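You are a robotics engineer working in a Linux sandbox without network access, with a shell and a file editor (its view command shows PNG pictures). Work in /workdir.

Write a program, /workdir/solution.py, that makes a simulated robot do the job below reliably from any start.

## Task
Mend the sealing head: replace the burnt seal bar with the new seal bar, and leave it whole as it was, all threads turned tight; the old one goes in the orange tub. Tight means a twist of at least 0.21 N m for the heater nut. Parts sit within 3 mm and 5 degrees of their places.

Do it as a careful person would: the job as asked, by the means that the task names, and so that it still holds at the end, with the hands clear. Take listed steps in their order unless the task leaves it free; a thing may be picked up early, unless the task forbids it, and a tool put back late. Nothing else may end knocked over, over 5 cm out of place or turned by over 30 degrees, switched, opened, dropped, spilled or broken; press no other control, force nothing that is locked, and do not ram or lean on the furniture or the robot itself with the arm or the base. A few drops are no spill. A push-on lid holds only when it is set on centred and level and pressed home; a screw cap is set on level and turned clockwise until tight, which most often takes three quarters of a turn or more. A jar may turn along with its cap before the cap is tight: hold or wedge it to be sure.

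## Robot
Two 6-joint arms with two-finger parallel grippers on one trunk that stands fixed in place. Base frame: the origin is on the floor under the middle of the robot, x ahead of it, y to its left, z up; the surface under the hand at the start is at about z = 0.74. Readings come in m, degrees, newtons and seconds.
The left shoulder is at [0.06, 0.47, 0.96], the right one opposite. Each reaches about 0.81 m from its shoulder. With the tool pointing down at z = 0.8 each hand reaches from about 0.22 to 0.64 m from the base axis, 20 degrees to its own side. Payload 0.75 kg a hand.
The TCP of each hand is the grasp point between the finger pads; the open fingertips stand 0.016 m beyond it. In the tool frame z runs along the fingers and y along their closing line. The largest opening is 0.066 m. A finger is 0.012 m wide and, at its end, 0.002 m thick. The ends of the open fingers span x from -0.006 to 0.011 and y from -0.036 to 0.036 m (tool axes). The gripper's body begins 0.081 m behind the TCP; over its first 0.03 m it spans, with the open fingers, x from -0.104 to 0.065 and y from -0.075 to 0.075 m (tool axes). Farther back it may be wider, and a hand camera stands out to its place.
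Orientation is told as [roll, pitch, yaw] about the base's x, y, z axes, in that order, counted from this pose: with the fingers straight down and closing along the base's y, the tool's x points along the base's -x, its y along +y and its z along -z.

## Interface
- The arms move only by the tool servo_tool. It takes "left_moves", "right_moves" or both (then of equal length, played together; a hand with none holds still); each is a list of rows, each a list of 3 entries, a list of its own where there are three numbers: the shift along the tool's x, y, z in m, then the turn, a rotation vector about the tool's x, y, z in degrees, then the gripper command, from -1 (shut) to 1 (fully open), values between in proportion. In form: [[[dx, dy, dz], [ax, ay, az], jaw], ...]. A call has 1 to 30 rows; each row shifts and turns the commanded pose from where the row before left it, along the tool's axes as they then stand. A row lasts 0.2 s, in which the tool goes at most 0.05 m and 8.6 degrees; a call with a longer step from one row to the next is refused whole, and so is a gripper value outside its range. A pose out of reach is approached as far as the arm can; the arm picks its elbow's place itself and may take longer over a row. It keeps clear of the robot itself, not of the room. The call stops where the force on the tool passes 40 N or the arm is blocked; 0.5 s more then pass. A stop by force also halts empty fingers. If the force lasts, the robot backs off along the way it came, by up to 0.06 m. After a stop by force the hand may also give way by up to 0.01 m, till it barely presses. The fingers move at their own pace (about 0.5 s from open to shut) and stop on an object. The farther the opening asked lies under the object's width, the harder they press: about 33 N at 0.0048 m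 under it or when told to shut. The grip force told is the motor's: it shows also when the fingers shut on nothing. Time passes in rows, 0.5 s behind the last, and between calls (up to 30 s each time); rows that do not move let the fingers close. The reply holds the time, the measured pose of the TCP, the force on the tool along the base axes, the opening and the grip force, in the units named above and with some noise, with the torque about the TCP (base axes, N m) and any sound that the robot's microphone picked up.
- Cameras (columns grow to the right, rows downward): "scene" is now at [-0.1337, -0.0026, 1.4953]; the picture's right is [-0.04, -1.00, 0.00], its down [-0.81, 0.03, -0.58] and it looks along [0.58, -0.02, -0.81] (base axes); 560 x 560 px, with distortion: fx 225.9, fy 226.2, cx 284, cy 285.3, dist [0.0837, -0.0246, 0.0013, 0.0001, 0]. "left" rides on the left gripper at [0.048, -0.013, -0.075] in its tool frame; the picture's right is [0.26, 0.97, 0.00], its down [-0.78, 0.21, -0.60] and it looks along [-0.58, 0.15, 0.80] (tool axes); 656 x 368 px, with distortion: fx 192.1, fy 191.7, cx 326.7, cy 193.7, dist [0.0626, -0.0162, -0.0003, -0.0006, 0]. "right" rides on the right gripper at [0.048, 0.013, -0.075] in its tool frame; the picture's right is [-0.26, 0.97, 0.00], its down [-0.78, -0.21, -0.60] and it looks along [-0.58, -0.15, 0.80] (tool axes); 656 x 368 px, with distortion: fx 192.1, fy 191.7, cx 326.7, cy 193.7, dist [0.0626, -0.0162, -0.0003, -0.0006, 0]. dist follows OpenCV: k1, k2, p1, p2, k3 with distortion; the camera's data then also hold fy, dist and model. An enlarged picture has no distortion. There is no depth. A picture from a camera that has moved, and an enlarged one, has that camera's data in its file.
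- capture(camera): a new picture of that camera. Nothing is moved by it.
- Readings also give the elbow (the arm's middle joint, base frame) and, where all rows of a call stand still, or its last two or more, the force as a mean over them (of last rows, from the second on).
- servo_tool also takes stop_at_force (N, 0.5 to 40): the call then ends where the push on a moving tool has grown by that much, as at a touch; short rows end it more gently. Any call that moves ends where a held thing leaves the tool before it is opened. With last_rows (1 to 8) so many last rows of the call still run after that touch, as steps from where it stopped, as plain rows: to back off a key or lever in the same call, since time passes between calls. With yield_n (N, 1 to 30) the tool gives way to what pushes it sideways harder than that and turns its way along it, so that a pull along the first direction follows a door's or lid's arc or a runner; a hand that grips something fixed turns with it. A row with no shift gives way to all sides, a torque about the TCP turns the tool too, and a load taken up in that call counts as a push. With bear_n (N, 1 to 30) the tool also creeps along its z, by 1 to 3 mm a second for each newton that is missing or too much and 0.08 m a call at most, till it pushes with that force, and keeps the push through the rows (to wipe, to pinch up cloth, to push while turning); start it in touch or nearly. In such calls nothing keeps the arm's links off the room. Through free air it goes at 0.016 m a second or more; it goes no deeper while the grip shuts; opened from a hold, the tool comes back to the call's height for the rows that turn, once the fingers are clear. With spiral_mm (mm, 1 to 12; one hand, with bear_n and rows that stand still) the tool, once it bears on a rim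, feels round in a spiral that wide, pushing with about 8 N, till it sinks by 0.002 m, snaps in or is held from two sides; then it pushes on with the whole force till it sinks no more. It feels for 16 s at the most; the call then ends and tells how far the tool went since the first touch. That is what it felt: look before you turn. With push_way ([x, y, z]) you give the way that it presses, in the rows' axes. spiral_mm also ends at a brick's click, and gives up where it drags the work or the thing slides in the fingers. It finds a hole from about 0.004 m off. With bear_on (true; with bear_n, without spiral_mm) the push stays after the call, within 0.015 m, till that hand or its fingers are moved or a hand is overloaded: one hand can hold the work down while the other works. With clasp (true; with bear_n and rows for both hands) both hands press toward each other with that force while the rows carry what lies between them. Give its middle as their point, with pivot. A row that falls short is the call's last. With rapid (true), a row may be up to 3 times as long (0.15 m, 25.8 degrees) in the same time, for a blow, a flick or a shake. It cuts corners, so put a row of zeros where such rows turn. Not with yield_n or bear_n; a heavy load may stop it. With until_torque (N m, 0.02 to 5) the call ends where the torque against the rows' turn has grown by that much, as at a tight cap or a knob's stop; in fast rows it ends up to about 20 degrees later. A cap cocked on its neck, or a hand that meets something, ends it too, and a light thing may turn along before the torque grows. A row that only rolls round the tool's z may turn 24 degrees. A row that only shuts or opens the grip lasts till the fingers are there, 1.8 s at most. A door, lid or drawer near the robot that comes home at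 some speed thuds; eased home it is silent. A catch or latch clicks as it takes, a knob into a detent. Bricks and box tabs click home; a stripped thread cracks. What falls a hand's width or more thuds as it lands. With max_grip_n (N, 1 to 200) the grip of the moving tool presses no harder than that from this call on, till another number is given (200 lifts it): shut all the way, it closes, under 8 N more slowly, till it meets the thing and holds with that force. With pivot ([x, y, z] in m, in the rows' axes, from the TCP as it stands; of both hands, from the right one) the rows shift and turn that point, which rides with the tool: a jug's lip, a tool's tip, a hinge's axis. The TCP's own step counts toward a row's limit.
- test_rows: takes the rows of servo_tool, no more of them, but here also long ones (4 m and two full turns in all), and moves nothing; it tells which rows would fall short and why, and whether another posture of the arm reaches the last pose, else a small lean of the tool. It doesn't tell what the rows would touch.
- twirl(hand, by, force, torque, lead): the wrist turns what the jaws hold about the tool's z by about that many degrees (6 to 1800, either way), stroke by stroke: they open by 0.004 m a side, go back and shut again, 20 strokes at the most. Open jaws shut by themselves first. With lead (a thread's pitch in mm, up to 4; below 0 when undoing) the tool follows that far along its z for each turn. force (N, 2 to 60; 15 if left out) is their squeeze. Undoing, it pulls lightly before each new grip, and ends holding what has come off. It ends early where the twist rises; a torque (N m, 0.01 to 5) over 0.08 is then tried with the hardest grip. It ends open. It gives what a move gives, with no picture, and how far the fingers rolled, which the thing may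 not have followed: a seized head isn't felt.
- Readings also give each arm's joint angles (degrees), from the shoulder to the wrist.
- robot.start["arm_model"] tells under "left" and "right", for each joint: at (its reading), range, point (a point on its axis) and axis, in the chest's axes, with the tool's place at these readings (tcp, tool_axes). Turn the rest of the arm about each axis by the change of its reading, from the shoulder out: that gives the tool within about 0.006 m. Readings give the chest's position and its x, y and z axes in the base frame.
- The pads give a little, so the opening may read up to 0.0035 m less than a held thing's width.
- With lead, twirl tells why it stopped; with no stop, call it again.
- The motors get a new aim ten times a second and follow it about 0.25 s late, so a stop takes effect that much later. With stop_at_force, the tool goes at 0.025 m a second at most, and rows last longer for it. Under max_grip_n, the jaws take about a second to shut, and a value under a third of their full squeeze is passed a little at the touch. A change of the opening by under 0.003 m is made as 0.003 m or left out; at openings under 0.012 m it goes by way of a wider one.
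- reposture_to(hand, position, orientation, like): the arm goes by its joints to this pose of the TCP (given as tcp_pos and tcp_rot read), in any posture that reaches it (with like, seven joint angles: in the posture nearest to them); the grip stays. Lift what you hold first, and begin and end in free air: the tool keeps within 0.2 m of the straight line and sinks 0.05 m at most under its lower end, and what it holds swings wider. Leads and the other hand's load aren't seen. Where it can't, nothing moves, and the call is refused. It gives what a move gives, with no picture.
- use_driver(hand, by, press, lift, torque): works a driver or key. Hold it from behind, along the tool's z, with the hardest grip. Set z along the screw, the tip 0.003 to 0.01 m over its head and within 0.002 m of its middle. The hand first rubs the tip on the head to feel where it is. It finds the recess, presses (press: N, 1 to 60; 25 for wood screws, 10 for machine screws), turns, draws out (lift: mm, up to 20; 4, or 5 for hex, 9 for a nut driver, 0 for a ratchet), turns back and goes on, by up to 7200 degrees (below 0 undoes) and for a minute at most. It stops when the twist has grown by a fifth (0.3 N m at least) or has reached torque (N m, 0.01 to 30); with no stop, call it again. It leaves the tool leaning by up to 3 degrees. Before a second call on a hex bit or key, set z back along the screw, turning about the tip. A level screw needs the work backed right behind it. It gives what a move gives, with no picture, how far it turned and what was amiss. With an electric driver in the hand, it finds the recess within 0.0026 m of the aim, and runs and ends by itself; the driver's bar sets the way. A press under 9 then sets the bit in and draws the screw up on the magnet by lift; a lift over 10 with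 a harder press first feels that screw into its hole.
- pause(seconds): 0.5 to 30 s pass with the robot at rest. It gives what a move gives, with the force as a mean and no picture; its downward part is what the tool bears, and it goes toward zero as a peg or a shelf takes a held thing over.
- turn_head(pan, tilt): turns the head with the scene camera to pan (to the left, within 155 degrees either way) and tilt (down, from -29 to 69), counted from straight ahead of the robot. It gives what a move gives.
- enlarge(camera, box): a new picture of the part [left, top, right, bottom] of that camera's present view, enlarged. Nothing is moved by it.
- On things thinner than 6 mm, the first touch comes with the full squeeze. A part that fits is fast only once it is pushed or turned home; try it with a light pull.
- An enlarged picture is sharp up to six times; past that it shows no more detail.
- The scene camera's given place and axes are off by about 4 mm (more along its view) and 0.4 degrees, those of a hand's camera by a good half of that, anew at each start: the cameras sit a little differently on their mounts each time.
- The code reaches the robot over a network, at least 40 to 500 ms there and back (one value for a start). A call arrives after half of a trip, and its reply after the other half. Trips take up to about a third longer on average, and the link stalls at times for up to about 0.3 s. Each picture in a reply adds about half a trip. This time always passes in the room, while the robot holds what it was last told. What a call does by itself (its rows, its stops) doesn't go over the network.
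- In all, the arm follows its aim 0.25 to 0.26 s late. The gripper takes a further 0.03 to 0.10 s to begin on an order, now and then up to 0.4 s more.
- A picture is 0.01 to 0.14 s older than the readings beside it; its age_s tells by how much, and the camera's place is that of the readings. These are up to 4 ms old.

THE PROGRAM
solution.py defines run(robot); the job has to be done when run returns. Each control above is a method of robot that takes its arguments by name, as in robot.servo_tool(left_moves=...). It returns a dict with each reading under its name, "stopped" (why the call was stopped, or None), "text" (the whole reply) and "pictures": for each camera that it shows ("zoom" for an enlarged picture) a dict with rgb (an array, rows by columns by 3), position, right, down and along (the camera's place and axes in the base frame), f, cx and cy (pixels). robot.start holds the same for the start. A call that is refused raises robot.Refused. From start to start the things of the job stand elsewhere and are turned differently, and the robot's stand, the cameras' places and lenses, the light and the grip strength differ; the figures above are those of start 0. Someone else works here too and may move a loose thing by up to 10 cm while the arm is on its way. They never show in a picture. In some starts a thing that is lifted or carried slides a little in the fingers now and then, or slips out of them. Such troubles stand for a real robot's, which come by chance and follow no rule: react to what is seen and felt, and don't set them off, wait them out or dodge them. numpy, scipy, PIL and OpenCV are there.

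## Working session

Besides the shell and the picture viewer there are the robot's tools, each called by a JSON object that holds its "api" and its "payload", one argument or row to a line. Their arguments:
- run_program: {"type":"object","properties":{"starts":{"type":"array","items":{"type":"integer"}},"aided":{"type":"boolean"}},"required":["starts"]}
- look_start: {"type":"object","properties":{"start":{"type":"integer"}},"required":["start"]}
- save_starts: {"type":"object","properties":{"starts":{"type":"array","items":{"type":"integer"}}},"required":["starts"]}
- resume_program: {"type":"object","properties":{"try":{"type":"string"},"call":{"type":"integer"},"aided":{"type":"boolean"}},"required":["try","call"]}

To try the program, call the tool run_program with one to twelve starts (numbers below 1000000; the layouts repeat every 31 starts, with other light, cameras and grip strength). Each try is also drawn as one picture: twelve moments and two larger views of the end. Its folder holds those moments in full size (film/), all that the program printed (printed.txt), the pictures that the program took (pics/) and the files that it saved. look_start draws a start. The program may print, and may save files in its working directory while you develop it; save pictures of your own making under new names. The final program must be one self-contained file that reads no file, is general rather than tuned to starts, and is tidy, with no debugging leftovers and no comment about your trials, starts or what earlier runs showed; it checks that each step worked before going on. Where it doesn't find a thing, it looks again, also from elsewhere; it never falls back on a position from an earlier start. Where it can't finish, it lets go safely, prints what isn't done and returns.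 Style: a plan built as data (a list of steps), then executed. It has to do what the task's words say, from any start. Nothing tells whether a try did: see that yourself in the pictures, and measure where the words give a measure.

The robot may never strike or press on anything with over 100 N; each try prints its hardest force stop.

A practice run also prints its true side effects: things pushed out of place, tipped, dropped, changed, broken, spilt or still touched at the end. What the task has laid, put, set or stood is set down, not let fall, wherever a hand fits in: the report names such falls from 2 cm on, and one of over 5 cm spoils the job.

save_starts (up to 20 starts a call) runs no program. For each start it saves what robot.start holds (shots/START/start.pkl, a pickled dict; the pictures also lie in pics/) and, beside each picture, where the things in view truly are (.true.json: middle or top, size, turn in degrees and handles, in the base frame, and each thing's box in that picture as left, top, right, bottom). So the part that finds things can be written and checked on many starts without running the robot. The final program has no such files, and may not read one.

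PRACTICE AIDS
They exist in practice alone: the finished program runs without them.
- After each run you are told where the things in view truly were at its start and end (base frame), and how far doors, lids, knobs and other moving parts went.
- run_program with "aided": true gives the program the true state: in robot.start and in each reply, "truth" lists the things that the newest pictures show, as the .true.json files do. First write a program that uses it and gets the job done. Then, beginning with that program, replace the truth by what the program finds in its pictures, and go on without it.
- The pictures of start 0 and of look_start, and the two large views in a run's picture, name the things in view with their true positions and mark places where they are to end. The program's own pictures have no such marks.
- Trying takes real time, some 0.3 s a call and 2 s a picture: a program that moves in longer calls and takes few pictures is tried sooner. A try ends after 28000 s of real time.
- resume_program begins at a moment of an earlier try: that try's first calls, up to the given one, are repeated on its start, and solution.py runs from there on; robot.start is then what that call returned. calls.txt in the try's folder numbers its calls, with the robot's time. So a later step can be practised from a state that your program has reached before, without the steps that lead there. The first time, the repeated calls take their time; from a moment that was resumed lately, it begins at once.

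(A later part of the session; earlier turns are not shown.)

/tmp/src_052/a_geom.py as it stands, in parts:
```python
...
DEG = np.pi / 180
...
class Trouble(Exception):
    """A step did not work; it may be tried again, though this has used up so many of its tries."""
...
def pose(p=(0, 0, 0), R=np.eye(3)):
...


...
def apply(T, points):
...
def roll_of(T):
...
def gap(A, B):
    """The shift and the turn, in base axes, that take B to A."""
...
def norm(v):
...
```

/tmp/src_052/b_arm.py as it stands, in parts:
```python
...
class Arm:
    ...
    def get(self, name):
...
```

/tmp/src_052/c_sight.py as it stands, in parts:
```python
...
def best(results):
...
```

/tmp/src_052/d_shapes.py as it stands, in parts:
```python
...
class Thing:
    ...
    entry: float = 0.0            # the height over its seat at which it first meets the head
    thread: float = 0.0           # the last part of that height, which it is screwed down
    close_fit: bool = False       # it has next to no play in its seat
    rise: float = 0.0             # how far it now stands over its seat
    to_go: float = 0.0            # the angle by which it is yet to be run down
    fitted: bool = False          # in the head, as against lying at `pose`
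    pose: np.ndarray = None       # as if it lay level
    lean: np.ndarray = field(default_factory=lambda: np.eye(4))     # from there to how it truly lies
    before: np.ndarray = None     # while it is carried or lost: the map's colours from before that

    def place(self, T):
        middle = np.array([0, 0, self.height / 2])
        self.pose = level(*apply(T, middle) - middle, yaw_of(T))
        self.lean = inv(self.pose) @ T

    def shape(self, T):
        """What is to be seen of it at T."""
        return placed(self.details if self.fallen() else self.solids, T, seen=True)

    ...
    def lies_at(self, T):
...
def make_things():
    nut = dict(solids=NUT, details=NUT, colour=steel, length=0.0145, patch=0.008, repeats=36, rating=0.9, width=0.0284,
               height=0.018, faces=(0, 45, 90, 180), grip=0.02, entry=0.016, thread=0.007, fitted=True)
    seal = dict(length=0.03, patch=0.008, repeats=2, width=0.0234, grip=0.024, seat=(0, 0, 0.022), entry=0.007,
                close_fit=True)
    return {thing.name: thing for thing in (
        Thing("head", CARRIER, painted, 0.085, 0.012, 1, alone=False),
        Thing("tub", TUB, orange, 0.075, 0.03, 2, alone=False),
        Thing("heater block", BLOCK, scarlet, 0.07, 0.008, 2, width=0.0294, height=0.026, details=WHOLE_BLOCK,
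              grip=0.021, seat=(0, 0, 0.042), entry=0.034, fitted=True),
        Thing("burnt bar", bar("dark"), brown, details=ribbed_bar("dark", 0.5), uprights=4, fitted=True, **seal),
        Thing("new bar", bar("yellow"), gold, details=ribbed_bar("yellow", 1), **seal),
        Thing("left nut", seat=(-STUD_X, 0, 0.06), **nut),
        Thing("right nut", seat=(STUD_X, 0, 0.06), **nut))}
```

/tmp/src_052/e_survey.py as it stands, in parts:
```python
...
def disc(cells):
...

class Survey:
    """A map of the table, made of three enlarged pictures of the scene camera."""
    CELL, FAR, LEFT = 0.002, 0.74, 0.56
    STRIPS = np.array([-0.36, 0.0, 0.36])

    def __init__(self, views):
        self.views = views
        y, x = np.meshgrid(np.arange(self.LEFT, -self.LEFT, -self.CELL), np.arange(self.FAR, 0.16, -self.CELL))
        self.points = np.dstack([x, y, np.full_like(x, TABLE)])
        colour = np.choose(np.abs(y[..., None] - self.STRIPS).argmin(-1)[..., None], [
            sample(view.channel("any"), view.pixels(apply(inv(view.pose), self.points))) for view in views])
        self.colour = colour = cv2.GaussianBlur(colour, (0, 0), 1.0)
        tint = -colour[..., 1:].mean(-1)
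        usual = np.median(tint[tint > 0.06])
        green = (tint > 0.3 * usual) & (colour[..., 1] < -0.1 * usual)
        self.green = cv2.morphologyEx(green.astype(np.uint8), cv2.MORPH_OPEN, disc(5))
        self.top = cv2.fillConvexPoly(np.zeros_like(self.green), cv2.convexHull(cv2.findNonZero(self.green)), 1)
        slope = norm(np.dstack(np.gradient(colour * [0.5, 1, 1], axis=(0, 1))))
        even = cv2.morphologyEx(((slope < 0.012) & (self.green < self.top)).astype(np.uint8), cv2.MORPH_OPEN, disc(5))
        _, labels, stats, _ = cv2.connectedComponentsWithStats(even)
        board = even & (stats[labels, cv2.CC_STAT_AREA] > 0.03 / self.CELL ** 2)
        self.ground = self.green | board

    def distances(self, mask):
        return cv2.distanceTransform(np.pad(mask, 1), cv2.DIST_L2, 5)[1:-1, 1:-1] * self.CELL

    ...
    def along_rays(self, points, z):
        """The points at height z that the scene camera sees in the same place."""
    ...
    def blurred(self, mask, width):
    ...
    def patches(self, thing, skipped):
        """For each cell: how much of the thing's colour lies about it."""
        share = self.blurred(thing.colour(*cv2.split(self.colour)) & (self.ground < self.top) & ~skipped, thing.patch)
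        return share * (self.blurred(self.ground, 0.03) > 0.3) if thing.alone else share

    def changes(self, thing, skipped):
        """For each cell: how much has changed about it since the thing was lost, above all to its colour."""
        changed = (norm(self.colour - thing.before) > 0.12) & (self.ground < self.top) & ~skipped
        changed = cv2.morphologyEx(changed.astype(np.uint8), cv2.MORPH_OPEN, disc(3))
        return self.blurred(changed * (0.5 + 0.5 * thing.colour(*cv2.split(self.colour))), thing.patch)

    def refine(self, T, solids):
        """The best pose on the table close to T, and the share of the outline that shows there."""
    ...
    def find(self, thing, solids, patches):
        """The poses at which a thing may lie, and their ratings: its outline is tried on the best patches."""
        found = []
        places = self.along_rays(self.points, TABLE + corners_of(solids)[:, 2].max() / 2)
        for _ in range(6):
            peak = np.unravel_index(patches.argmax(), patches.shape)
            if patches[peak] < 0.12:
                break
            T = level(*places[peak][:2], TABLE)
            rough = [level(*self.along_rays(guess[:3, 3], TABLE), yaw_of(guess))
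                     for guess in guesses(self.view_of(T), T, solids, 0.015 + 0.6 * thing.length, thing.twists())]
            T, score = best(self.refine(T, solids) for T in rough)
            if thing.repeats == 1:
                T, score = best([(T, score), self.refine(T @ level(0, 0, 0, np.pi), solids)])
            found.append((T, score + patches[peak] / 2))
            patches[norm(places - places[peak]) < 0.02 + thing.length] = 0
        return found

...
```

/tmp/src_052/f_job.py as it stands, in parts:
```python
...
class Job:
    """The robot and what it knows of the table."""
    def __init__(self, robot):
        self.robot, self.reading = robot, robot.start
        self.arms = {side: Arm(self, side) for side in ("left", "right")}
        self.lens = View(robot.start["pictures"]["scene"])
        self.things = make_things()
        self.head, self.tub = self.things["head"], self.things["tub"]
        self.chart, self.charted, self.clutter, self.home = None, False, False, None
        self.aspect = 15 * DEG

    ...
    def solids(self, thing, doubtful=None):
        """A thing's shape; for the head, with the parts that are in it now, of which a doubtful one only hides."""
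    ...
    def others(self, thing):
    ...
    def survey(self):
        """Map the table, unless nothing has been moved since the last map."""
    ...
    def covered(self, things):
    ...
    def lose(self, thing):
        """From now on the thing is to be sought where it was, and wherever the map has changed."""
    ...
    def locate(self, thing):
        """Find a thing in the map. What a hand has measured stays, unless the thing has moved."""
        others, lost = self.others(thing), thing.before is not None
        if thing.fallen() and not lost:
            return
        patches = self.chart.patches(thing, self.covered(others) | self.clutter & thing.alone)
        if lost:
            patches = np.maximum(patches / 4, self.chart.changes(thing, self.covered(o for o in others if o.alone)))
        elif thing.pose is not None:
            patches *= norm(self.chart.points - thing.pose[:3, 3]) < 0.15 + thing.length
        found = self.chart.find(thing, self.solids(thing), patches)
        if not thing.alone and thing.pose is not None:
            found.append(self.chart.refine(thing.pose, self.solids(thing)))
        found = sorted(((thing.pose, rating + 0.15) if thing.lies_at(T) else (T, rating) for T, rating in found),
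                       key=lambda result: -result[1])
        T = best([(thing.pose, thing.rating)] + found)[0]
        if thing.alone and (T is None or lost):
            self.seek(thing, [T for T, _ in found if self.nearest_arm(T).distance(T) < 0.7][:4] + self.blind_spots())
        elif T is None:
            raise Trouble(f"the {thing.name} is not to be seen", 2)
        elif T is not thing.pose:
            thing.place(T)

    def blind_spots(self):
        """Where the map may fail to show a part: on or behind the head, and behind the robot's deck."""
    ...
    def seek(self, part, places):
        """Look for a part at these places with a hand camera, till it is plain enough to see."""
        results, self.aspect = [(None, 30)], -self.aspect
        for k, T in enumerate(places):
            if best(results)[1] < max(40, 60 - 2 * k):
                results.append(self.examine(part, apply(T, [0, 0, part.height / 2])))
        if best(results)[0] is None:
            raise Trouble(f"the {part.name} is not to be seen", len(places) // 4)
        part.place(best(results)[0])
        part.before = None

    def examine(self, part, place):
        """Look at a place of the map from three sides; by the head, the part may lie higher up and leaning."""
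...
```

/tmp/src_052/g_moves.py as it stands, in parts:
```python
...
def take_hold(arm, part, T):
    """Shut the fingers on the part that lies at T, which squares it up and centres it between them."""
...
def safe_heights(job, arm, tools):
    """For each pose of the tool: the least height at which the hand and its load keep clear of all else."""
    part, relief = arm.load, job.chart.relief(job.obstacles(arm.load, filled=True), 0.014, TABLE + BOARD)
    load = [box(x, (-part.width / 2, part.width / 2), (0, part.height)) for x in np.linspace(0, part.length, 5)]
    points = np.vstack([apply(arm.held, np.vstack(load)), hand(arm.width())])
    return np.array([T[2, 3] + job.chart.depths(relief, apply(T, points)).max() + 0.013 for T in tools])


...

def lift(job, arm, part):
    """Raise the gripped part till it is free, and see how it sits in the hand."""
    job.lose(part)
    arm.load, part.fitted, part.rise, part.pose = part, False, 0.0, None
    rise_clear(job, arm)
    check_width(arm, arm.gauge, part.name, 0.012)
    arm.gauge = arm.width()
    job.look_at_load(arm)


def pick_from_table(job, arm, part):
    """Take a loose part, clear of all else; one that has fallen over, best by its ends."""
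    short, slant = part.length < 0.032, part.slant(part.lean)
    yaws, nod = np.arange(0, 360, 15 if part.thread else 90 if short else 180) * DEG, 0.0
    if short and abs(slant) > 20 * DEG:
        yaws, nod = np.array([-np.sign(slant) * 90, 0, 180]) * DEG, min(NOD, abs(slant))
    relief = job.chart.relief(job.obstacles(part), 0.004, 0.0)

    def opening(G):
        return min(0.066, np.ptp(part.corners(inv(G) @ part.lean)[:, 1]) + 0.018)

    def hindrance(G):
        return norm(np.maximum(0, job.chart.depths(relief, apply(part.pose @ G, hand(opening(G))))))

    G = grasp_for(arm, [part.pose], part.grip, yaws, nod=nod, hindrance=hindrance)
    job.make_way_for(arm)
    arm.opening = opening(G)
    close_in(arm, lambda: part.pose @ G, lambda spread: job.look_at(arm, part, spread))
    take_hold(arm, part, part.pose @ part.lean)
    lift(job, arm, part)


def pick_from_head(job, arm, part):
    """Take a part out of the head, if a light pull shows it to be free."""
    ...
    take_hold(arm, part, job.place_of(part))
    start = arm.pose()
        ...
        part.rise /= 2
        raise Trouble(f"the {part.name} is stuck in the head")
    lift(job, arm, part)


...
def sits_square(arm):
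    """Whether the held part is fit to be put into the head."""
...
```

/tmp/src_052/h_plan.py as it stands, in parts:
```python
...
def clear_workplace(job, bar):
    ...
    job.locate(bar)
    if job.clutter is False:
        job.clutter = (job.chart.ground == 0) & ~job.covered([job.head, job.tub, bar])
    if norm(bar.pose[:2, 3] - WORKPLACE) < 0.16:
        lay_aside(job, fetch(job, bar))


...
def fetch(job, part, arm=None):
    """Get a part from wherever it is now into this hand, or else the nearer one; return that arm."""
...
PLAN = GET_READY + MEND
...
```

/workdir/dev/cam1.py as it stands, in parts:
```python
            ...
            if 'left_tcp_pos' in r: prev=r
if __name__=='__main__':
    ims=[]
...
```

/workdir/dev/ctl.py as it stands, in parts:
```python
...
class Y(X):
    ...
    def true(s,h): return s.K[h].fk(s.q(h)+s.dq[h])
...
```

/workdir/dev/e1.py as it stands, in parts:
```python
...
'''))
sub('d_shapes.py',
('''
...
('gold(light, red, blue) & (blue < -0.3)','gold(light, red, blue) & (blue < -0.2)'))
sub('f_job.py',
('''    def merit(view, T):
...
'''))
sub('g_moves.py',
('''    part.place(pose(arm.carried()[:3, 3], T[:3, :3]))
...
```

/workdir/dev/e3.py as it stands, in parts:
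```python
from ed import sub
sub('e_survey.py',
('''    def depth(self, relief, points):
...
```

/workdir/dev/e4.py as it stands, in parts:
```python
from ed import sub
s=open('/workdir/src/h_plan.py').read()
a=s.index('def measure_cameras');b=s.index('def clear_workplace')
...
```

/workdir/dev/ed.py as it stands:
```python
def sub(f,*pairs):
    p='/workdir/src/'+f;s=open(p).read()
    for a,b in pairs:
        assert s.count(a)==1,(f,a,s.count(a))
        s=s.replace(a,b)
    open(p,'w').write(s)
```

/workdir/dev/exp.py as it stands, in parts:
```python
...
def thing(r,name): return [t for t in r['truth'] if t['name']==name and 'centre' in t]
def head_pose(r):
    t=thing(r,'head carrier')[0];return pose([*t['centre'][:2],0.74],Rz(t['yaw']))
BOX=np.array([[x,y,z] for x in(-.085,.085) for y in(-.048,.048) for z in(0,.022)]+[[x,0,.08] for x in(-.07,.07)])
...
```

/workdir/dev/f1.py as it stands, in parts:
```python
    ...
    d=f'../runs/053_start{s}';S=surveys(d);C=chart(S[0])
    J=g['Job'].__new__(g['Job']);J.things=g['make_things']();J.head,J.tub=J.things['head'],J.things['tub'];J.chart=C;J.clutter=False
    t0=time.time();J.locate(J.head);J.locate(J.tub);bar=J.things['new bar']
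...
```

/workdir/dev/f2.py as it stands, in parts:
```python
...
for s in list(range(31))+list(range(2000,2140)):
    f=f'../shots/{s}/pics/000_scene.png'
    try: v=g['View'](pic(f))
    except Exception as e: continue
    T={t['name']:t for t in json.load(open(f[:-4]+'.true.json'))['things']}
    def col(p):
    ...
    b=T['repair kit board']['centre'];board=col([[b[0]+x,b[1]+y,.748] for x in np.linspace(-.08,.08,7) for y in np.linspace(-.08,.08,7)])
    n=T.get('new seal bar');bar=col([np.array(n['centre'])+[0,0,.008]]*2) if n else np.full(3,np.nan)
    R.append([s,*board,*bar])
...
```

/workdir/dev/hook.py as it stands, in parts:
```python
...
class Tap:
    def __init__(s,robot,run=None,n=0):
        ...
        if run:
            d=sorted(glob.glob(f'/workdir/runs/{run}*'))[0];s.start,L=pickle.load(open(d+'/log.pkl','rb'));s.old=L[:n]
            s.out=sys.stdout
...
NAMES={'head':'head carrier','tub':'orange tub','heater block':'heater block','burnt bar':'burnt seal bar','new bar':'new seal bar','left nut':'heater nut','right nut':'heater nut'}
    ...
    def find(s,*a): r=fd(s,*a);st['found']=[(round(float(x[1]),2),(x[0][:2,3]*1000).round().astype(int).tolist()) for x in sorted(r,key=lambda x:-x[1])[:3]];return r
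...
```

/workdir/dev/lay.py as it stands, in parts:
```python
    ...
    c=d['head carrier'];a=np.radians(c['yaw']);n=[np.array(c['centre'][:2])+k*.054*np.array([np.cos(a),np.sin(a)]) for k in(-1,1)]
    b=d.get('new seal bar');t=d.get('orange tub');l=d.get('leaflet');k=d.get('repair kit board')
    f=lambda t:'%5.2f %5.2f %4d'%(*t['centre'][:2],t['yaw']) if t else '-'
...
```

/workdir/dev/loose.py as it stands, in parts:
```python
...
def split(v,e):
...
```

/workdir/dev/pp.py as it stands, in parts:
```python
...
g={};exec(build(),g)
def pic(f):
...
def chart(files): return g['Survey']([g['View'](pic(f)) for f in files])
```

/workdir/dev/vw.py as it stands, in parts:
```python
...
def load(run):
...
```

```bash
cd /workdir/dev; cp -r ../src /tmp/src_053; cat > e5.py <<'E'
from ed import sub
sub('e_survey.py',
('''class Survey:
''','''def opened(mask, cells):
    """The mask without all that is narrower than this."""
    return cv2.morphologyEx(mask.astype(np.uint8), cv2.MORPH_OPEN, disc(cells))


def large_parts(mask, area):
    _, labels, stats, _ = cv2.connectedComponentsWithStats(mask)
    return mask & (stats[labels, cv2.CC_STAT_AREA] > area)


class Survey:
'''),
('''        green = (tint > 0.3 * usual) & (colour[..., 1] < -0.1 * usual)
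        self.green = cv2.morphologyEx(green.astype(np.uint8), cv2.MORPH_OPEN, disc(5))
        self.top = cv2.fillConvexPoly(np.zeros_like(self.green), cv2.convexHull(cv2.findNonZero(self.green)), 1)
''','''        self.green = opened((tint > 0.3 * usual) & (colour[..., 1] < -0.1 * usual), 5)
        rim = cv2.convexHull(cv2.findNonZero(large_parts(self.green, 0.003 / self.CELL ** 2)))
        self.top = cv2.fillConvexPoly(np.zeros_like(self.green), rim, 1)
        self.green &= self.top
'''),
('''        even = cv2.morphologyEx(((slope < 0.012) & (self.green < self.top)).astype(np.uint8), cv2.MORPH_OPEN, disc(5))
        _, labels, stats, _ = cv2.connectedComponentsWithStats(even)
        board = even & (stats[labels, cv2.CC_STAT_AREA] > 0.03 / self.CELL ** 2)
        self.ground = self.green | board
''','''        board = large_parts(opened((slope < 0.012) & (self.green < self.top), 5), 0.03 / self.CELL ** 2)
        self.ground = self.green | board
        bulk = cv2.dilate(opened(np.pad(self.ground, 51) == 0, 51), disc(5))[51:-51, 51:-51]
        self.lumps = opened((self.ground < self.top) & (bulk == 0), 7) > 0       # small things on open ground
'''),
('''        """For each cell: how much of the thing's colour lies about it."""
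        share = self.blurred(thing.colour(*cv2.split(self.colour)) & (self.ground < self.top) & ~skipped, thing.patch)
        return share * (self.blurred(self.ground, 0.03) > 0.3) if thing.alone else share
''','''        """For each cell: how much of the thing's colour lies about it; glare may rob a part of its colour."""
        coloured = thing.colour(*cv2.split(self.colour))
        share = self.lumps * (0.5 + 0.5 * coloured) if thing.alone else coloured & (self.ground < self.top)
        return self.blurred(share * ~skipped, thing.patch)
'''),
('''        changed = (norm(self.colour - thing.before) > 0.12) & (self.ground < self.top) & ~skipped
        changed = cv2.morphologyEx(changed.astype(np.uint8), cv2.MORPH_OPEN, disc(3))
''','''        changed = opened((norm(self.colour - thing.before) > 0.12) & (self.ground < self.top) & ~skipped, 3)
'''))
E
python3 e5.py; cat > f3.py <<'E'
from pp import *
import cv2,pickle,collections
def ranks(C,thing,P,true,n=10):
    places=C.along_rays(C.points,0.74+g['corners_of'](thing.solids)[:,2].max()/2);out=[];P=P.copy()
    for k in range(n):
        pk=np.unravel_index(P.argmax(),P.shape)
        if P[pk]<.12: break
        out.append((round(float(P[pk]),2),bool(np.hypot(*(places[pk][:2]-true[:2]))<thing.length+.02)));P[g['norm'](places-places[pk])<.02+thing.length]=0
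    r=[k for k,o in enumerate(out) if o[1]];return (r[0] if r else -1),out
st=collections.defaultdict(collections.Counter);bad=[]
for s in list(range(31))+list(range(2000,2140)):
    f=f'../shots/{s}/pics/000_scene.png'
    try: v=g['View'](pic(f))
    except Exception as e: continue
    T={t['name']:t for t in json.load(open(f[:-4]+'.true.json'))['things']}
    C=g['Survey']([v]*3)
    J=g['Job'].__new__(g['Job']);J.things=g['make_things']();J.head,J.tub=J.things['head'],J.things['tub'];J.chart=C
    for n,tn in (('head','head carrier'),('tub','orange tub'),('new bar','new seal bar')):
        if tn not in T: st[n]['hidden']+=1;continue
        t=J.things[n];r,o=ranks(C,t,C.patches(t,J.covered(J.others(t))),np.array(T[tn]['centre']));st[n][r]+=1
        if r<0 or r>2: print(s,n,r,[x[0] for x in o]);bad.append(s)
        t.place(g['level'](*T[tn]['centre'][:2],.74,np.radians(T[tn]['yaw'])))
print({k:dict(v) for k,v in st.items()})
E
time python3 f3.py
```

```text
9 head 3 [0.99, 0.58, 0.5, 0.48, 0.39, 0.24]
2013 head 3 [0.95, 0.76, 0.59, 0.29]Traceback (most recent call last):
  File "/workdir/dev/f3.py", line 20, in <module>
    t=J.things[n];r,o=ranks(C,t,C.patches(t,J.covered(J.others(t))),np.array(T[tn]['centre']));st[n][r]+=1
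                                                                             ~~~~~^^^^^^^^^^
KeyError: 'centre'

real	0m19.746s
user	0m18.106s
sys	0m0.549s
```

```bash
cd /workdir/dev; sed -i "s/for t in json.load(open(f\[:-4\]+'.true.json'))\['things'\]}/for t in json.load(open(f[:-4]+'.true.json'))['things'] if 'centre' in t}/" f3.py; time python3 f3.py
```

```text
9 head 3 [0.99, 0.58, 0.5, 0.48, 0.39, 0.24]
2013 head 3 [0.95, 0.76, 0.59, 0.29]
2016 head 3 [0.96, 0.79, 0.66, 0.64, 0.45, 0.14]
2044 head 3 [0.99, 0.78, 0.76, 0.4]
2071 new bar 3 [0.49, 0.47, 0.45, 0.39, 0.33, 0.17]
2075 head 3 [0.92, 0.81, 0.48, 0.4, 0.14]
{'head': {2: 55, 1: 96, 0: 15, 3: 5}, 'tub': {0: 162, 'hidden': 1, 1: 8}, 'new bar': {0: 165, 1: 2, 2: 3, 3: 1}}
real	1m6.068s
user	1m2.730s
sys	0m1.735s
```

```bash
cd /workdir/dev; cat > e6.py <<'E'
from ed import sub
sub('f_job.py',
('''        self.chart, self.charted, self.clutter, self.home = None, False, False, None
''','''        self.chart, self.charted, self.home = None, False, None
'''),
('''self.covered(others) | self.clutter & thing.alone)''','''self.covered(others))'''),
('''        """Look for a part at these places with a hand camera, till it is plain enough to see."""
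''','''        """Look for a part at these places with a hand camera; a sighting that led nowhere before counts less."""
'''),
('''                results.append(self.examine(part, apply(T, [0, 0, part.height / 2])))
''','''                T, score = self.examine(part, apply(T, [0, 0, part.height / 2]))
                results.append((T, score * 0.7 ** sum(norm(gap(T, S)[:3]) < 0.03 for S in part.sightings)))
'''),
('''        part.place(best(results)[0])
''','''        part.sightings.append(best(results)[0])
        part.place(part.sightings[-1])
'''))
sub('d_shapes.py',
('''    before: np.ndarray = None     # while it is carried or lost: the map's colours from before that
''','''    before: np.ndarray = None     # while it is carried or lost: the map's colours from before that
    sightings: list = field(default_factory=list)                   # where searches put it since it was last held
'''))
sub('g_moves.py',
('''    arm.load, part.fitted, part.rise, part.pose = part, False, 0.0, None
''','''    arm.load, part.fitted, part.rise, part.pose, part.sightings = part, False, 0.0, None, []
'''),
('''    take_hold(arm, part, part.pose @ part.lean)
    lift(job, arm, part)
''','''    job.lose(part)
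    take_hold(arm, part, part.pose @ part.lean)
    lift(job, arm, part)
'''),
('''    job.lose(part)
    arm.load,''','''    arm.load,'''),
('''        raise Trouble(f"the {part.name} is stuck in the head")
''','''        raise Trouble(f"the {part.name} is stuck in the head")
    job.lose(part)
'''),
('''def lift(job, arm, part):''','''def lift(job, arm, part):'''))
sub('h_plan.py',
('''    if job.clutter is False:
        job.clutter = (job.chart.ground == 0) & ~job.covered([job.head, job.tub, bar])
''',''))
E
python3 e6.py; ls -la ../runs/052_start129/*.pkl; cat > f4.py <<'E'
"""outline stage on real maps of dev runs: rating of the true part against the best false one"""
from pp import *
import pickle,time
from hook import NAMES
def job(C):
    J=g['Job'].__new__(g['Job']);J.things=g['make_things']();J.head,J.tub=J.things['head'],J.things['tub'];J.chart=C;return J
def maps(d):
    start,L=pickle.load(open(d+'/log.pkl','rb'));T={};V=[]
    for i,(n,kw,r) in enumerate(L):
        if n=='enlarge' and kw['camera']=='scene':
            seen={}
            for t in r.get('truth',[]):
                if 'centre' in t: seen.setdefault(t['name'],[]).append(t)
            for k,v in seen.items(): T[k]=T.get(k,[])+[t for t in v if t['centre'] not in [u['centre'] for u in T.get(k,[])]]
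            V.append(g['View'](r['pictures']['zoom']))
            if len(V)==3: yield i,V,T;V=[];T={}
def rate(V,T,names,head=True):
    C=g['Survey'](V);J=job(C);P={}
    for n,t in J.things.items():
        L=T.get(NAMES[n],[]);k=int(n=='right nut')
        if len(L)>k:
            c=L[k]['centre'];t.fitted=t.alone and c[2]>.766
            if not t.fitted: t.place(g['level'](*c[:2],.74,np.radians(L[k]['yaw'])));P[n]=c
    for n in names:
        t=J.things[n]
        if n not in P or t.alone and np.hypot(*(np.array(P[n][:2])-J.tub.pose[:2,3]))<.06: continue
        F=C.find(t,J.solids(t),C.patches(t,J.covered(J.others(t) if t.alone else [])))
        ok=[(round(float(r),2),round(1000*float(np.hypot(*(A[:2,3]-P[n][:2])))),round(float(np.degrees(g['wrap']((g['yaw_of'](A)-g['yaw_of'](t.pose))*t.repeats)/t.repeats)))) for A,r in F if np.hypot(*(A[:2,3]-P[n][:2]))<.025]
        no=[(round(float(r),2),A[:2,3].round(2).tolist()) for A,r in F if np.hypot(*(A[:2,3]-P[n][:2]))>=.025]
        yield n,max(ok,default=None),max(no,default=None),len(F)
if __name__=='__main__':
  for d in sys.argv[2:]:
    for k,(i,V,T) in enumerate(maps(d)):
        if k==int(sys.argv[1]):
            for x in rate(V,T,['new bar','left nut','right nut','heater block'] if k else ['head','tub','new bar']): print(d[-4:],i,*x,flush=True)
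E
time (python3 f4.py 5 ../runs/052_start{129,130,132,138} > /tmp/a.txt & python3 f4.py 5 ../runs/052_start{139,140,141,142} > /tmp/b.txt; wait); cat /tmp/a.txt /tmp/b.txt
```

```text
-rw-r--r-- 1 agent agent   5798171 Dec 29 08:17 ../runs/052_start129/ck.pkl
-rw-r--r-- 1 agent agent 161943068 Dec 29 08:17 ../runs/052_start129/log.pkl
-rw-r--r-- 1 agent agent   1017831 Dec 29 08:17 ../runs/052_start129/views.pkl
t129 279 new bar (1.15, 8, 0) (0.35, [0.23, 0.3]) 5
t129 279 left nut (1.18, 5, -1) (0.66, [0.23, 0.29]) 6
t129 279 right nut (1.11, 8, 1) (0.81, [0.36, 0.25]) 6
t129 279 heater block (1.08, 7, 0) (0.25, [0.23, 0.28]) 4
t130 282 new bar (1.31, 12, 0) (0.41, [0.27, 0.28]) 6
t130 282 left nut (1.32, 13, 1) (0.7, [0.27, 0.29]) 6
t130 282 right nut (1.16, 10, 4) (1.02, [0.46, 0.24]) 6
t130 282 heater block (1.16, 11, 0) (0.29, [0.33, 0.22]) 6
t132 281 new bar (1.32, 9, 0) (0.58, [0.29, 0.27]) 3
t132 281 left nut (1.19, 10, -1) (0.71, [0.29, 0.26]) 6
t132 281 right nut (1.03, 10, -2) (0.71, [0.29, 0.26]) 6
t132 281 heater block (1.07, 12, 0) (0.34, [0.37, 0.28]) 3
t138 285 new bar (1.19, 11, 0) (0.34, [0.27, 0.29]) 4
t138 285 left nut (1.22, 10, 2) (0.59, [0.26, 0.29]) 6
t138 285 right nut (1.01, 4, 0) (0.59, [0.26, 0.29]) 6
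t138 285 heater block (1.15, 6, 0) (0.32, [0.29, 0.35]) 4
t139 270 new bar (1.11, 4, 1) (0.36, [0.29, 0.33]) 4
t139 270 left nut (1.17, 5, -4) (0.59, [0.29, 0.31]) 6
t139 270 right nut (1.2, 2, -2) (0.59, [0.29, 0.31]) 4
t139 270 heater block (0.99, 3, 1) (0.28, [0.31, 0.24]) 4
t140 278 new bar (1.03, 1, 0) (0.45, [0.31, 0.44]) 4
t140 278 left nut (1.05, 1, -4) (0.67, [0.31, 0.44]) 6
t140 278 right nut (0.95, 5, -2) (0.67, [0.31, 0.44]) 6
t140 278 heater block (1.11, 5, 0) (0.33, [0.32, 0.49]) 4
t141 291 new bar (1.08, 4, 1) (0.37, [0.41, -0.31]) 5
t141 291 left nut (1.17, 8, 4) (0.58, [0.28, 0.28]) 6
t141 291 right nut (1.13, 2, -2) (0.58, [0.28, 0.28]) 6
t141 291 heater block (1.01, 4, 0) (0.23, [0.26, 0.2]) 4
t142 308 new bar (1.25, 4, 0) (0.46, [0.29, 0.3]) 4
t142 308 left nut (1.19, 5, 4) (0.81, [0.31, 0.32]) 6
t142 308 right nut (1.19, 3, 0) (0.81, [0.31, 0.32]) 6
t142 308 heater block (1.11, 4, 0) (0.31, [0.32, 0.36]) 5
real	0m44.300s
user	1m14.263s
sys	0m2.102s
```

```bash
cd /workdir/dev; cat > e7.py <<'E'
from ed import sub
sub('f_job.py',
('''        if not thing.alone and thing.pose is not None:
            found.append(self.chart.refine(thing.pose, self.solids(thing)))
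''','''        if thing.alone:
            found = [(T, rating) for T, rating in found if not any(o.alone and o.lies_at(T) for o in others)]
        elif thing.pose is not None:
            found.append(self.chart.refine(thing.pose, self.solids(thing)))
'''))
E
python3 e7.py; (python3 f1.py > /tmp/a.txt & python3 f4.py 0 ../runs/052_start{129,130,132} > /tmp/b.txt; wait); cat /tmp/a.txt /tmp/b.txt
```

```text
149 [ 0.42 -0.08] [ 0.46 -0.27] [(array([0.35, 0.18]), 0.56), (array([0.65, 0.13]), 0.41), (array([0.65, 0.12]), 0.4), (array([0.36, 0.3 ]), 0.33), (array([0.36, 0.25]), 0.33), (array([0.35, 0.18]), 0.45)] 22.120057106018066
 colour [ 0.79 -0.04  0.01] patch 0.49265602 ground 0.6206911
150 [ 0.37 -0.  ] [ 0.34 -0.25] [(array([0.5 , 0.11]), 1.19), (array([0.25, 0.34]), 0.42), (array([0.25, 0.37]), 0.42), (array([0.23, 0.22]), 0.24)] 30.80160641670227
 colour [ 0.44  0.23 -0.53] patch 0.8731116 ground 0.69043505
t129 8 head (1.12, 7, 0) (0.64, [0.31, -0.25]) 6
t129 8 tub (1.02, 9, 1) (0.37, [0.61, -0.1]) 6
t129 8 new bar (1.16, 8, 0) (0.38, [0.24, 0.33]) 6
t130 8 head (1.14, 10, 0) (0.64, [0.37, -0.3]) 6
t130 8 tub (0.99, 10, 0) None 2
t130 8 new bar (1.14, 12, -6) (0.41, [0.27, 0.28]) 6
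t132 8 head (1.01, 9, 1) (0.55, [0.29, 0.26]) 6
t132 8 tub (1.11, 11, 0) (0.51, [0.41, -0.28]) 5
t132 8 new bar (1.31, 9, 0) (0.53, [0.3, 0.24]) 3
```

View /tmp/m.png

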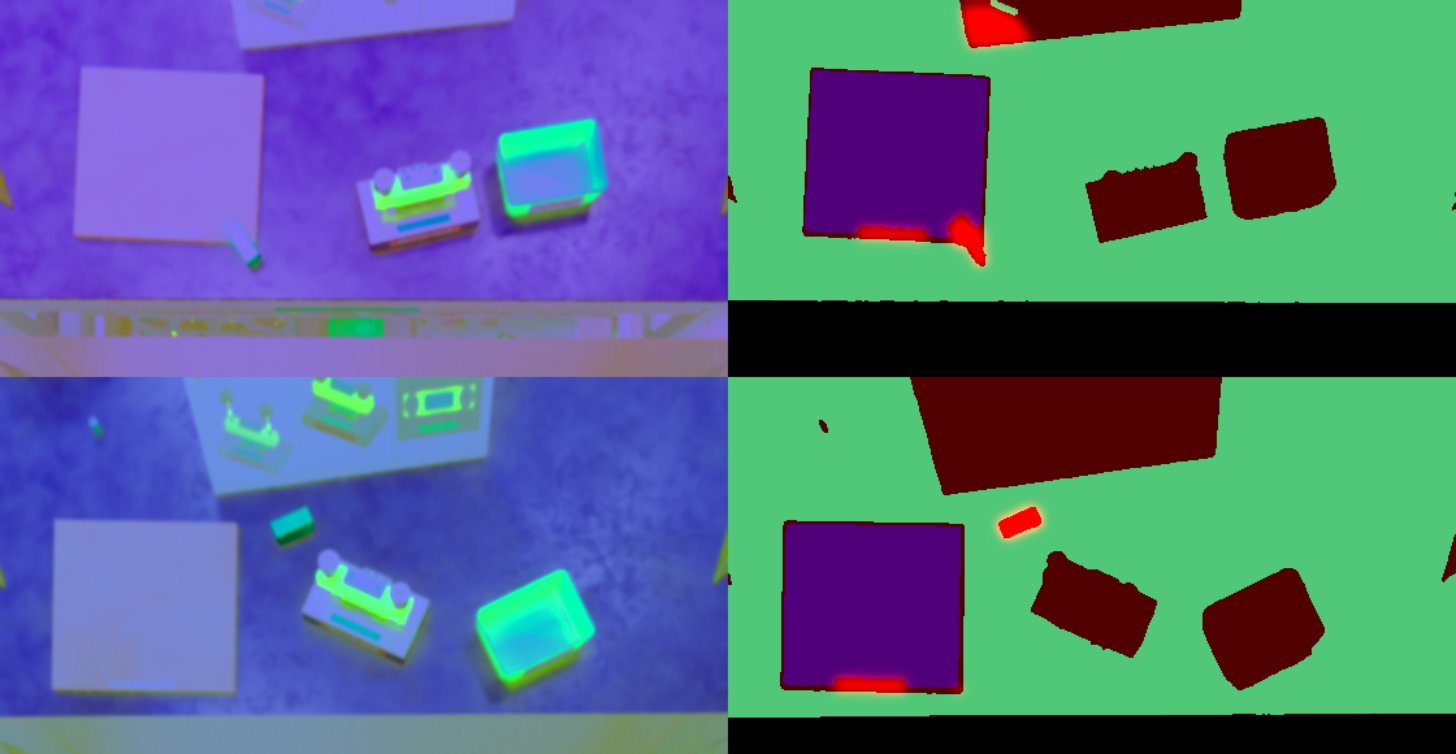

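```bash
cd /workdir/dev; cat > e8.py <<'E'
from ed import sub
sub('e_survey.py',
('''        self.green = opened((tint > 0.3 * usual) & (colour[..., 1] < -0.1 * usual), 5)
        rim = cv2.convexHull(cv2.findNonZero(large_parts(self.green, 0.003 / self.CELL ** 2)))
        self.top = cv2.fillConvexPoly(np.zeros_like(self.green), rim, 1)
        self.green &= self.top
''','''        self.green = self.stretches((tint > 0.3 * usual) & (colour[..., 1] < -0.1 * usual), 0.002)
        self.top = cv2.fillConvexPoly(np.zeros_like(self.green), cv2.convexHull(cv2.findNonZero(self.green)), 1)
'''),
('''        board = large_parts(opened((slope < 0.012) & (self.green < self.top), 5), 0.03 / self.CELL ** 2)
''','''        board = self.stretches((slope < 0.012) & (self.green < self.top), 0.03)
'''),
('''def large_parts(mask, area):
    _, labels, stats, _ = cv2.connectedComponentsWithStats(mask)
    return mask & (stats[labels, cv2.CC_STAT_AREA] > area)


''',''),
('''    def distances(self, mask):
''','''    def stretches(self, mask, area):
        """The pieces of a mask that are larger than this."""
        _, labels, stats, _ = cv2.connectedComponentsWithStats(opened(mask, 5))
        return ((labels > 0) & (stats[labels, cv2.CC_STAT_AREA] * self.CELL ** 2 > area)).astype(np.uint8)

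    def distances(self, mask):
'''))
E
python3 e8.py; cat mkx.py; cat > x_bar.py <<'E'
def probe(job):
    bar=job.things['new bar'];job.survey();job.locate(bar)
    ex=Job.examine
    for T in [bar.pose]+job.blind_spots()[:1]:
        R,s=job.examine(bar,apply(T,[0,0,.01]));print('  trouble no: support %.0f'%s,(R[:3,3]*1000).round(),'roll %.0f'%(roll_of(R)/DEG))
    arm=fetch(job,bar);print('  trouble no: held',(arm.held[:3,3]*1000).round(1),sits_square(arm))
PLAN[1]=(PLAN[1][0],probe)
E
cd ..; python3 dev/mkx.py - 0 1 dev/x_bar.py
```

```text
"""mkx.py RUN STEP LAST extra.py : like mk.py, with extra code run after the build"""
import sys,subprocess
print(subprocess.run(['python3','/workdir/dev/mk.py']+sys.argv[1:4],capture_output=True,text=True).stdout,end='')
s=open('/workdir/solution.py').read()
open('/workdir/solution.py','w').write(s.replace('run0=run\n',open(sys.argv[4]).read()+'\nrun0=run\n'))
```

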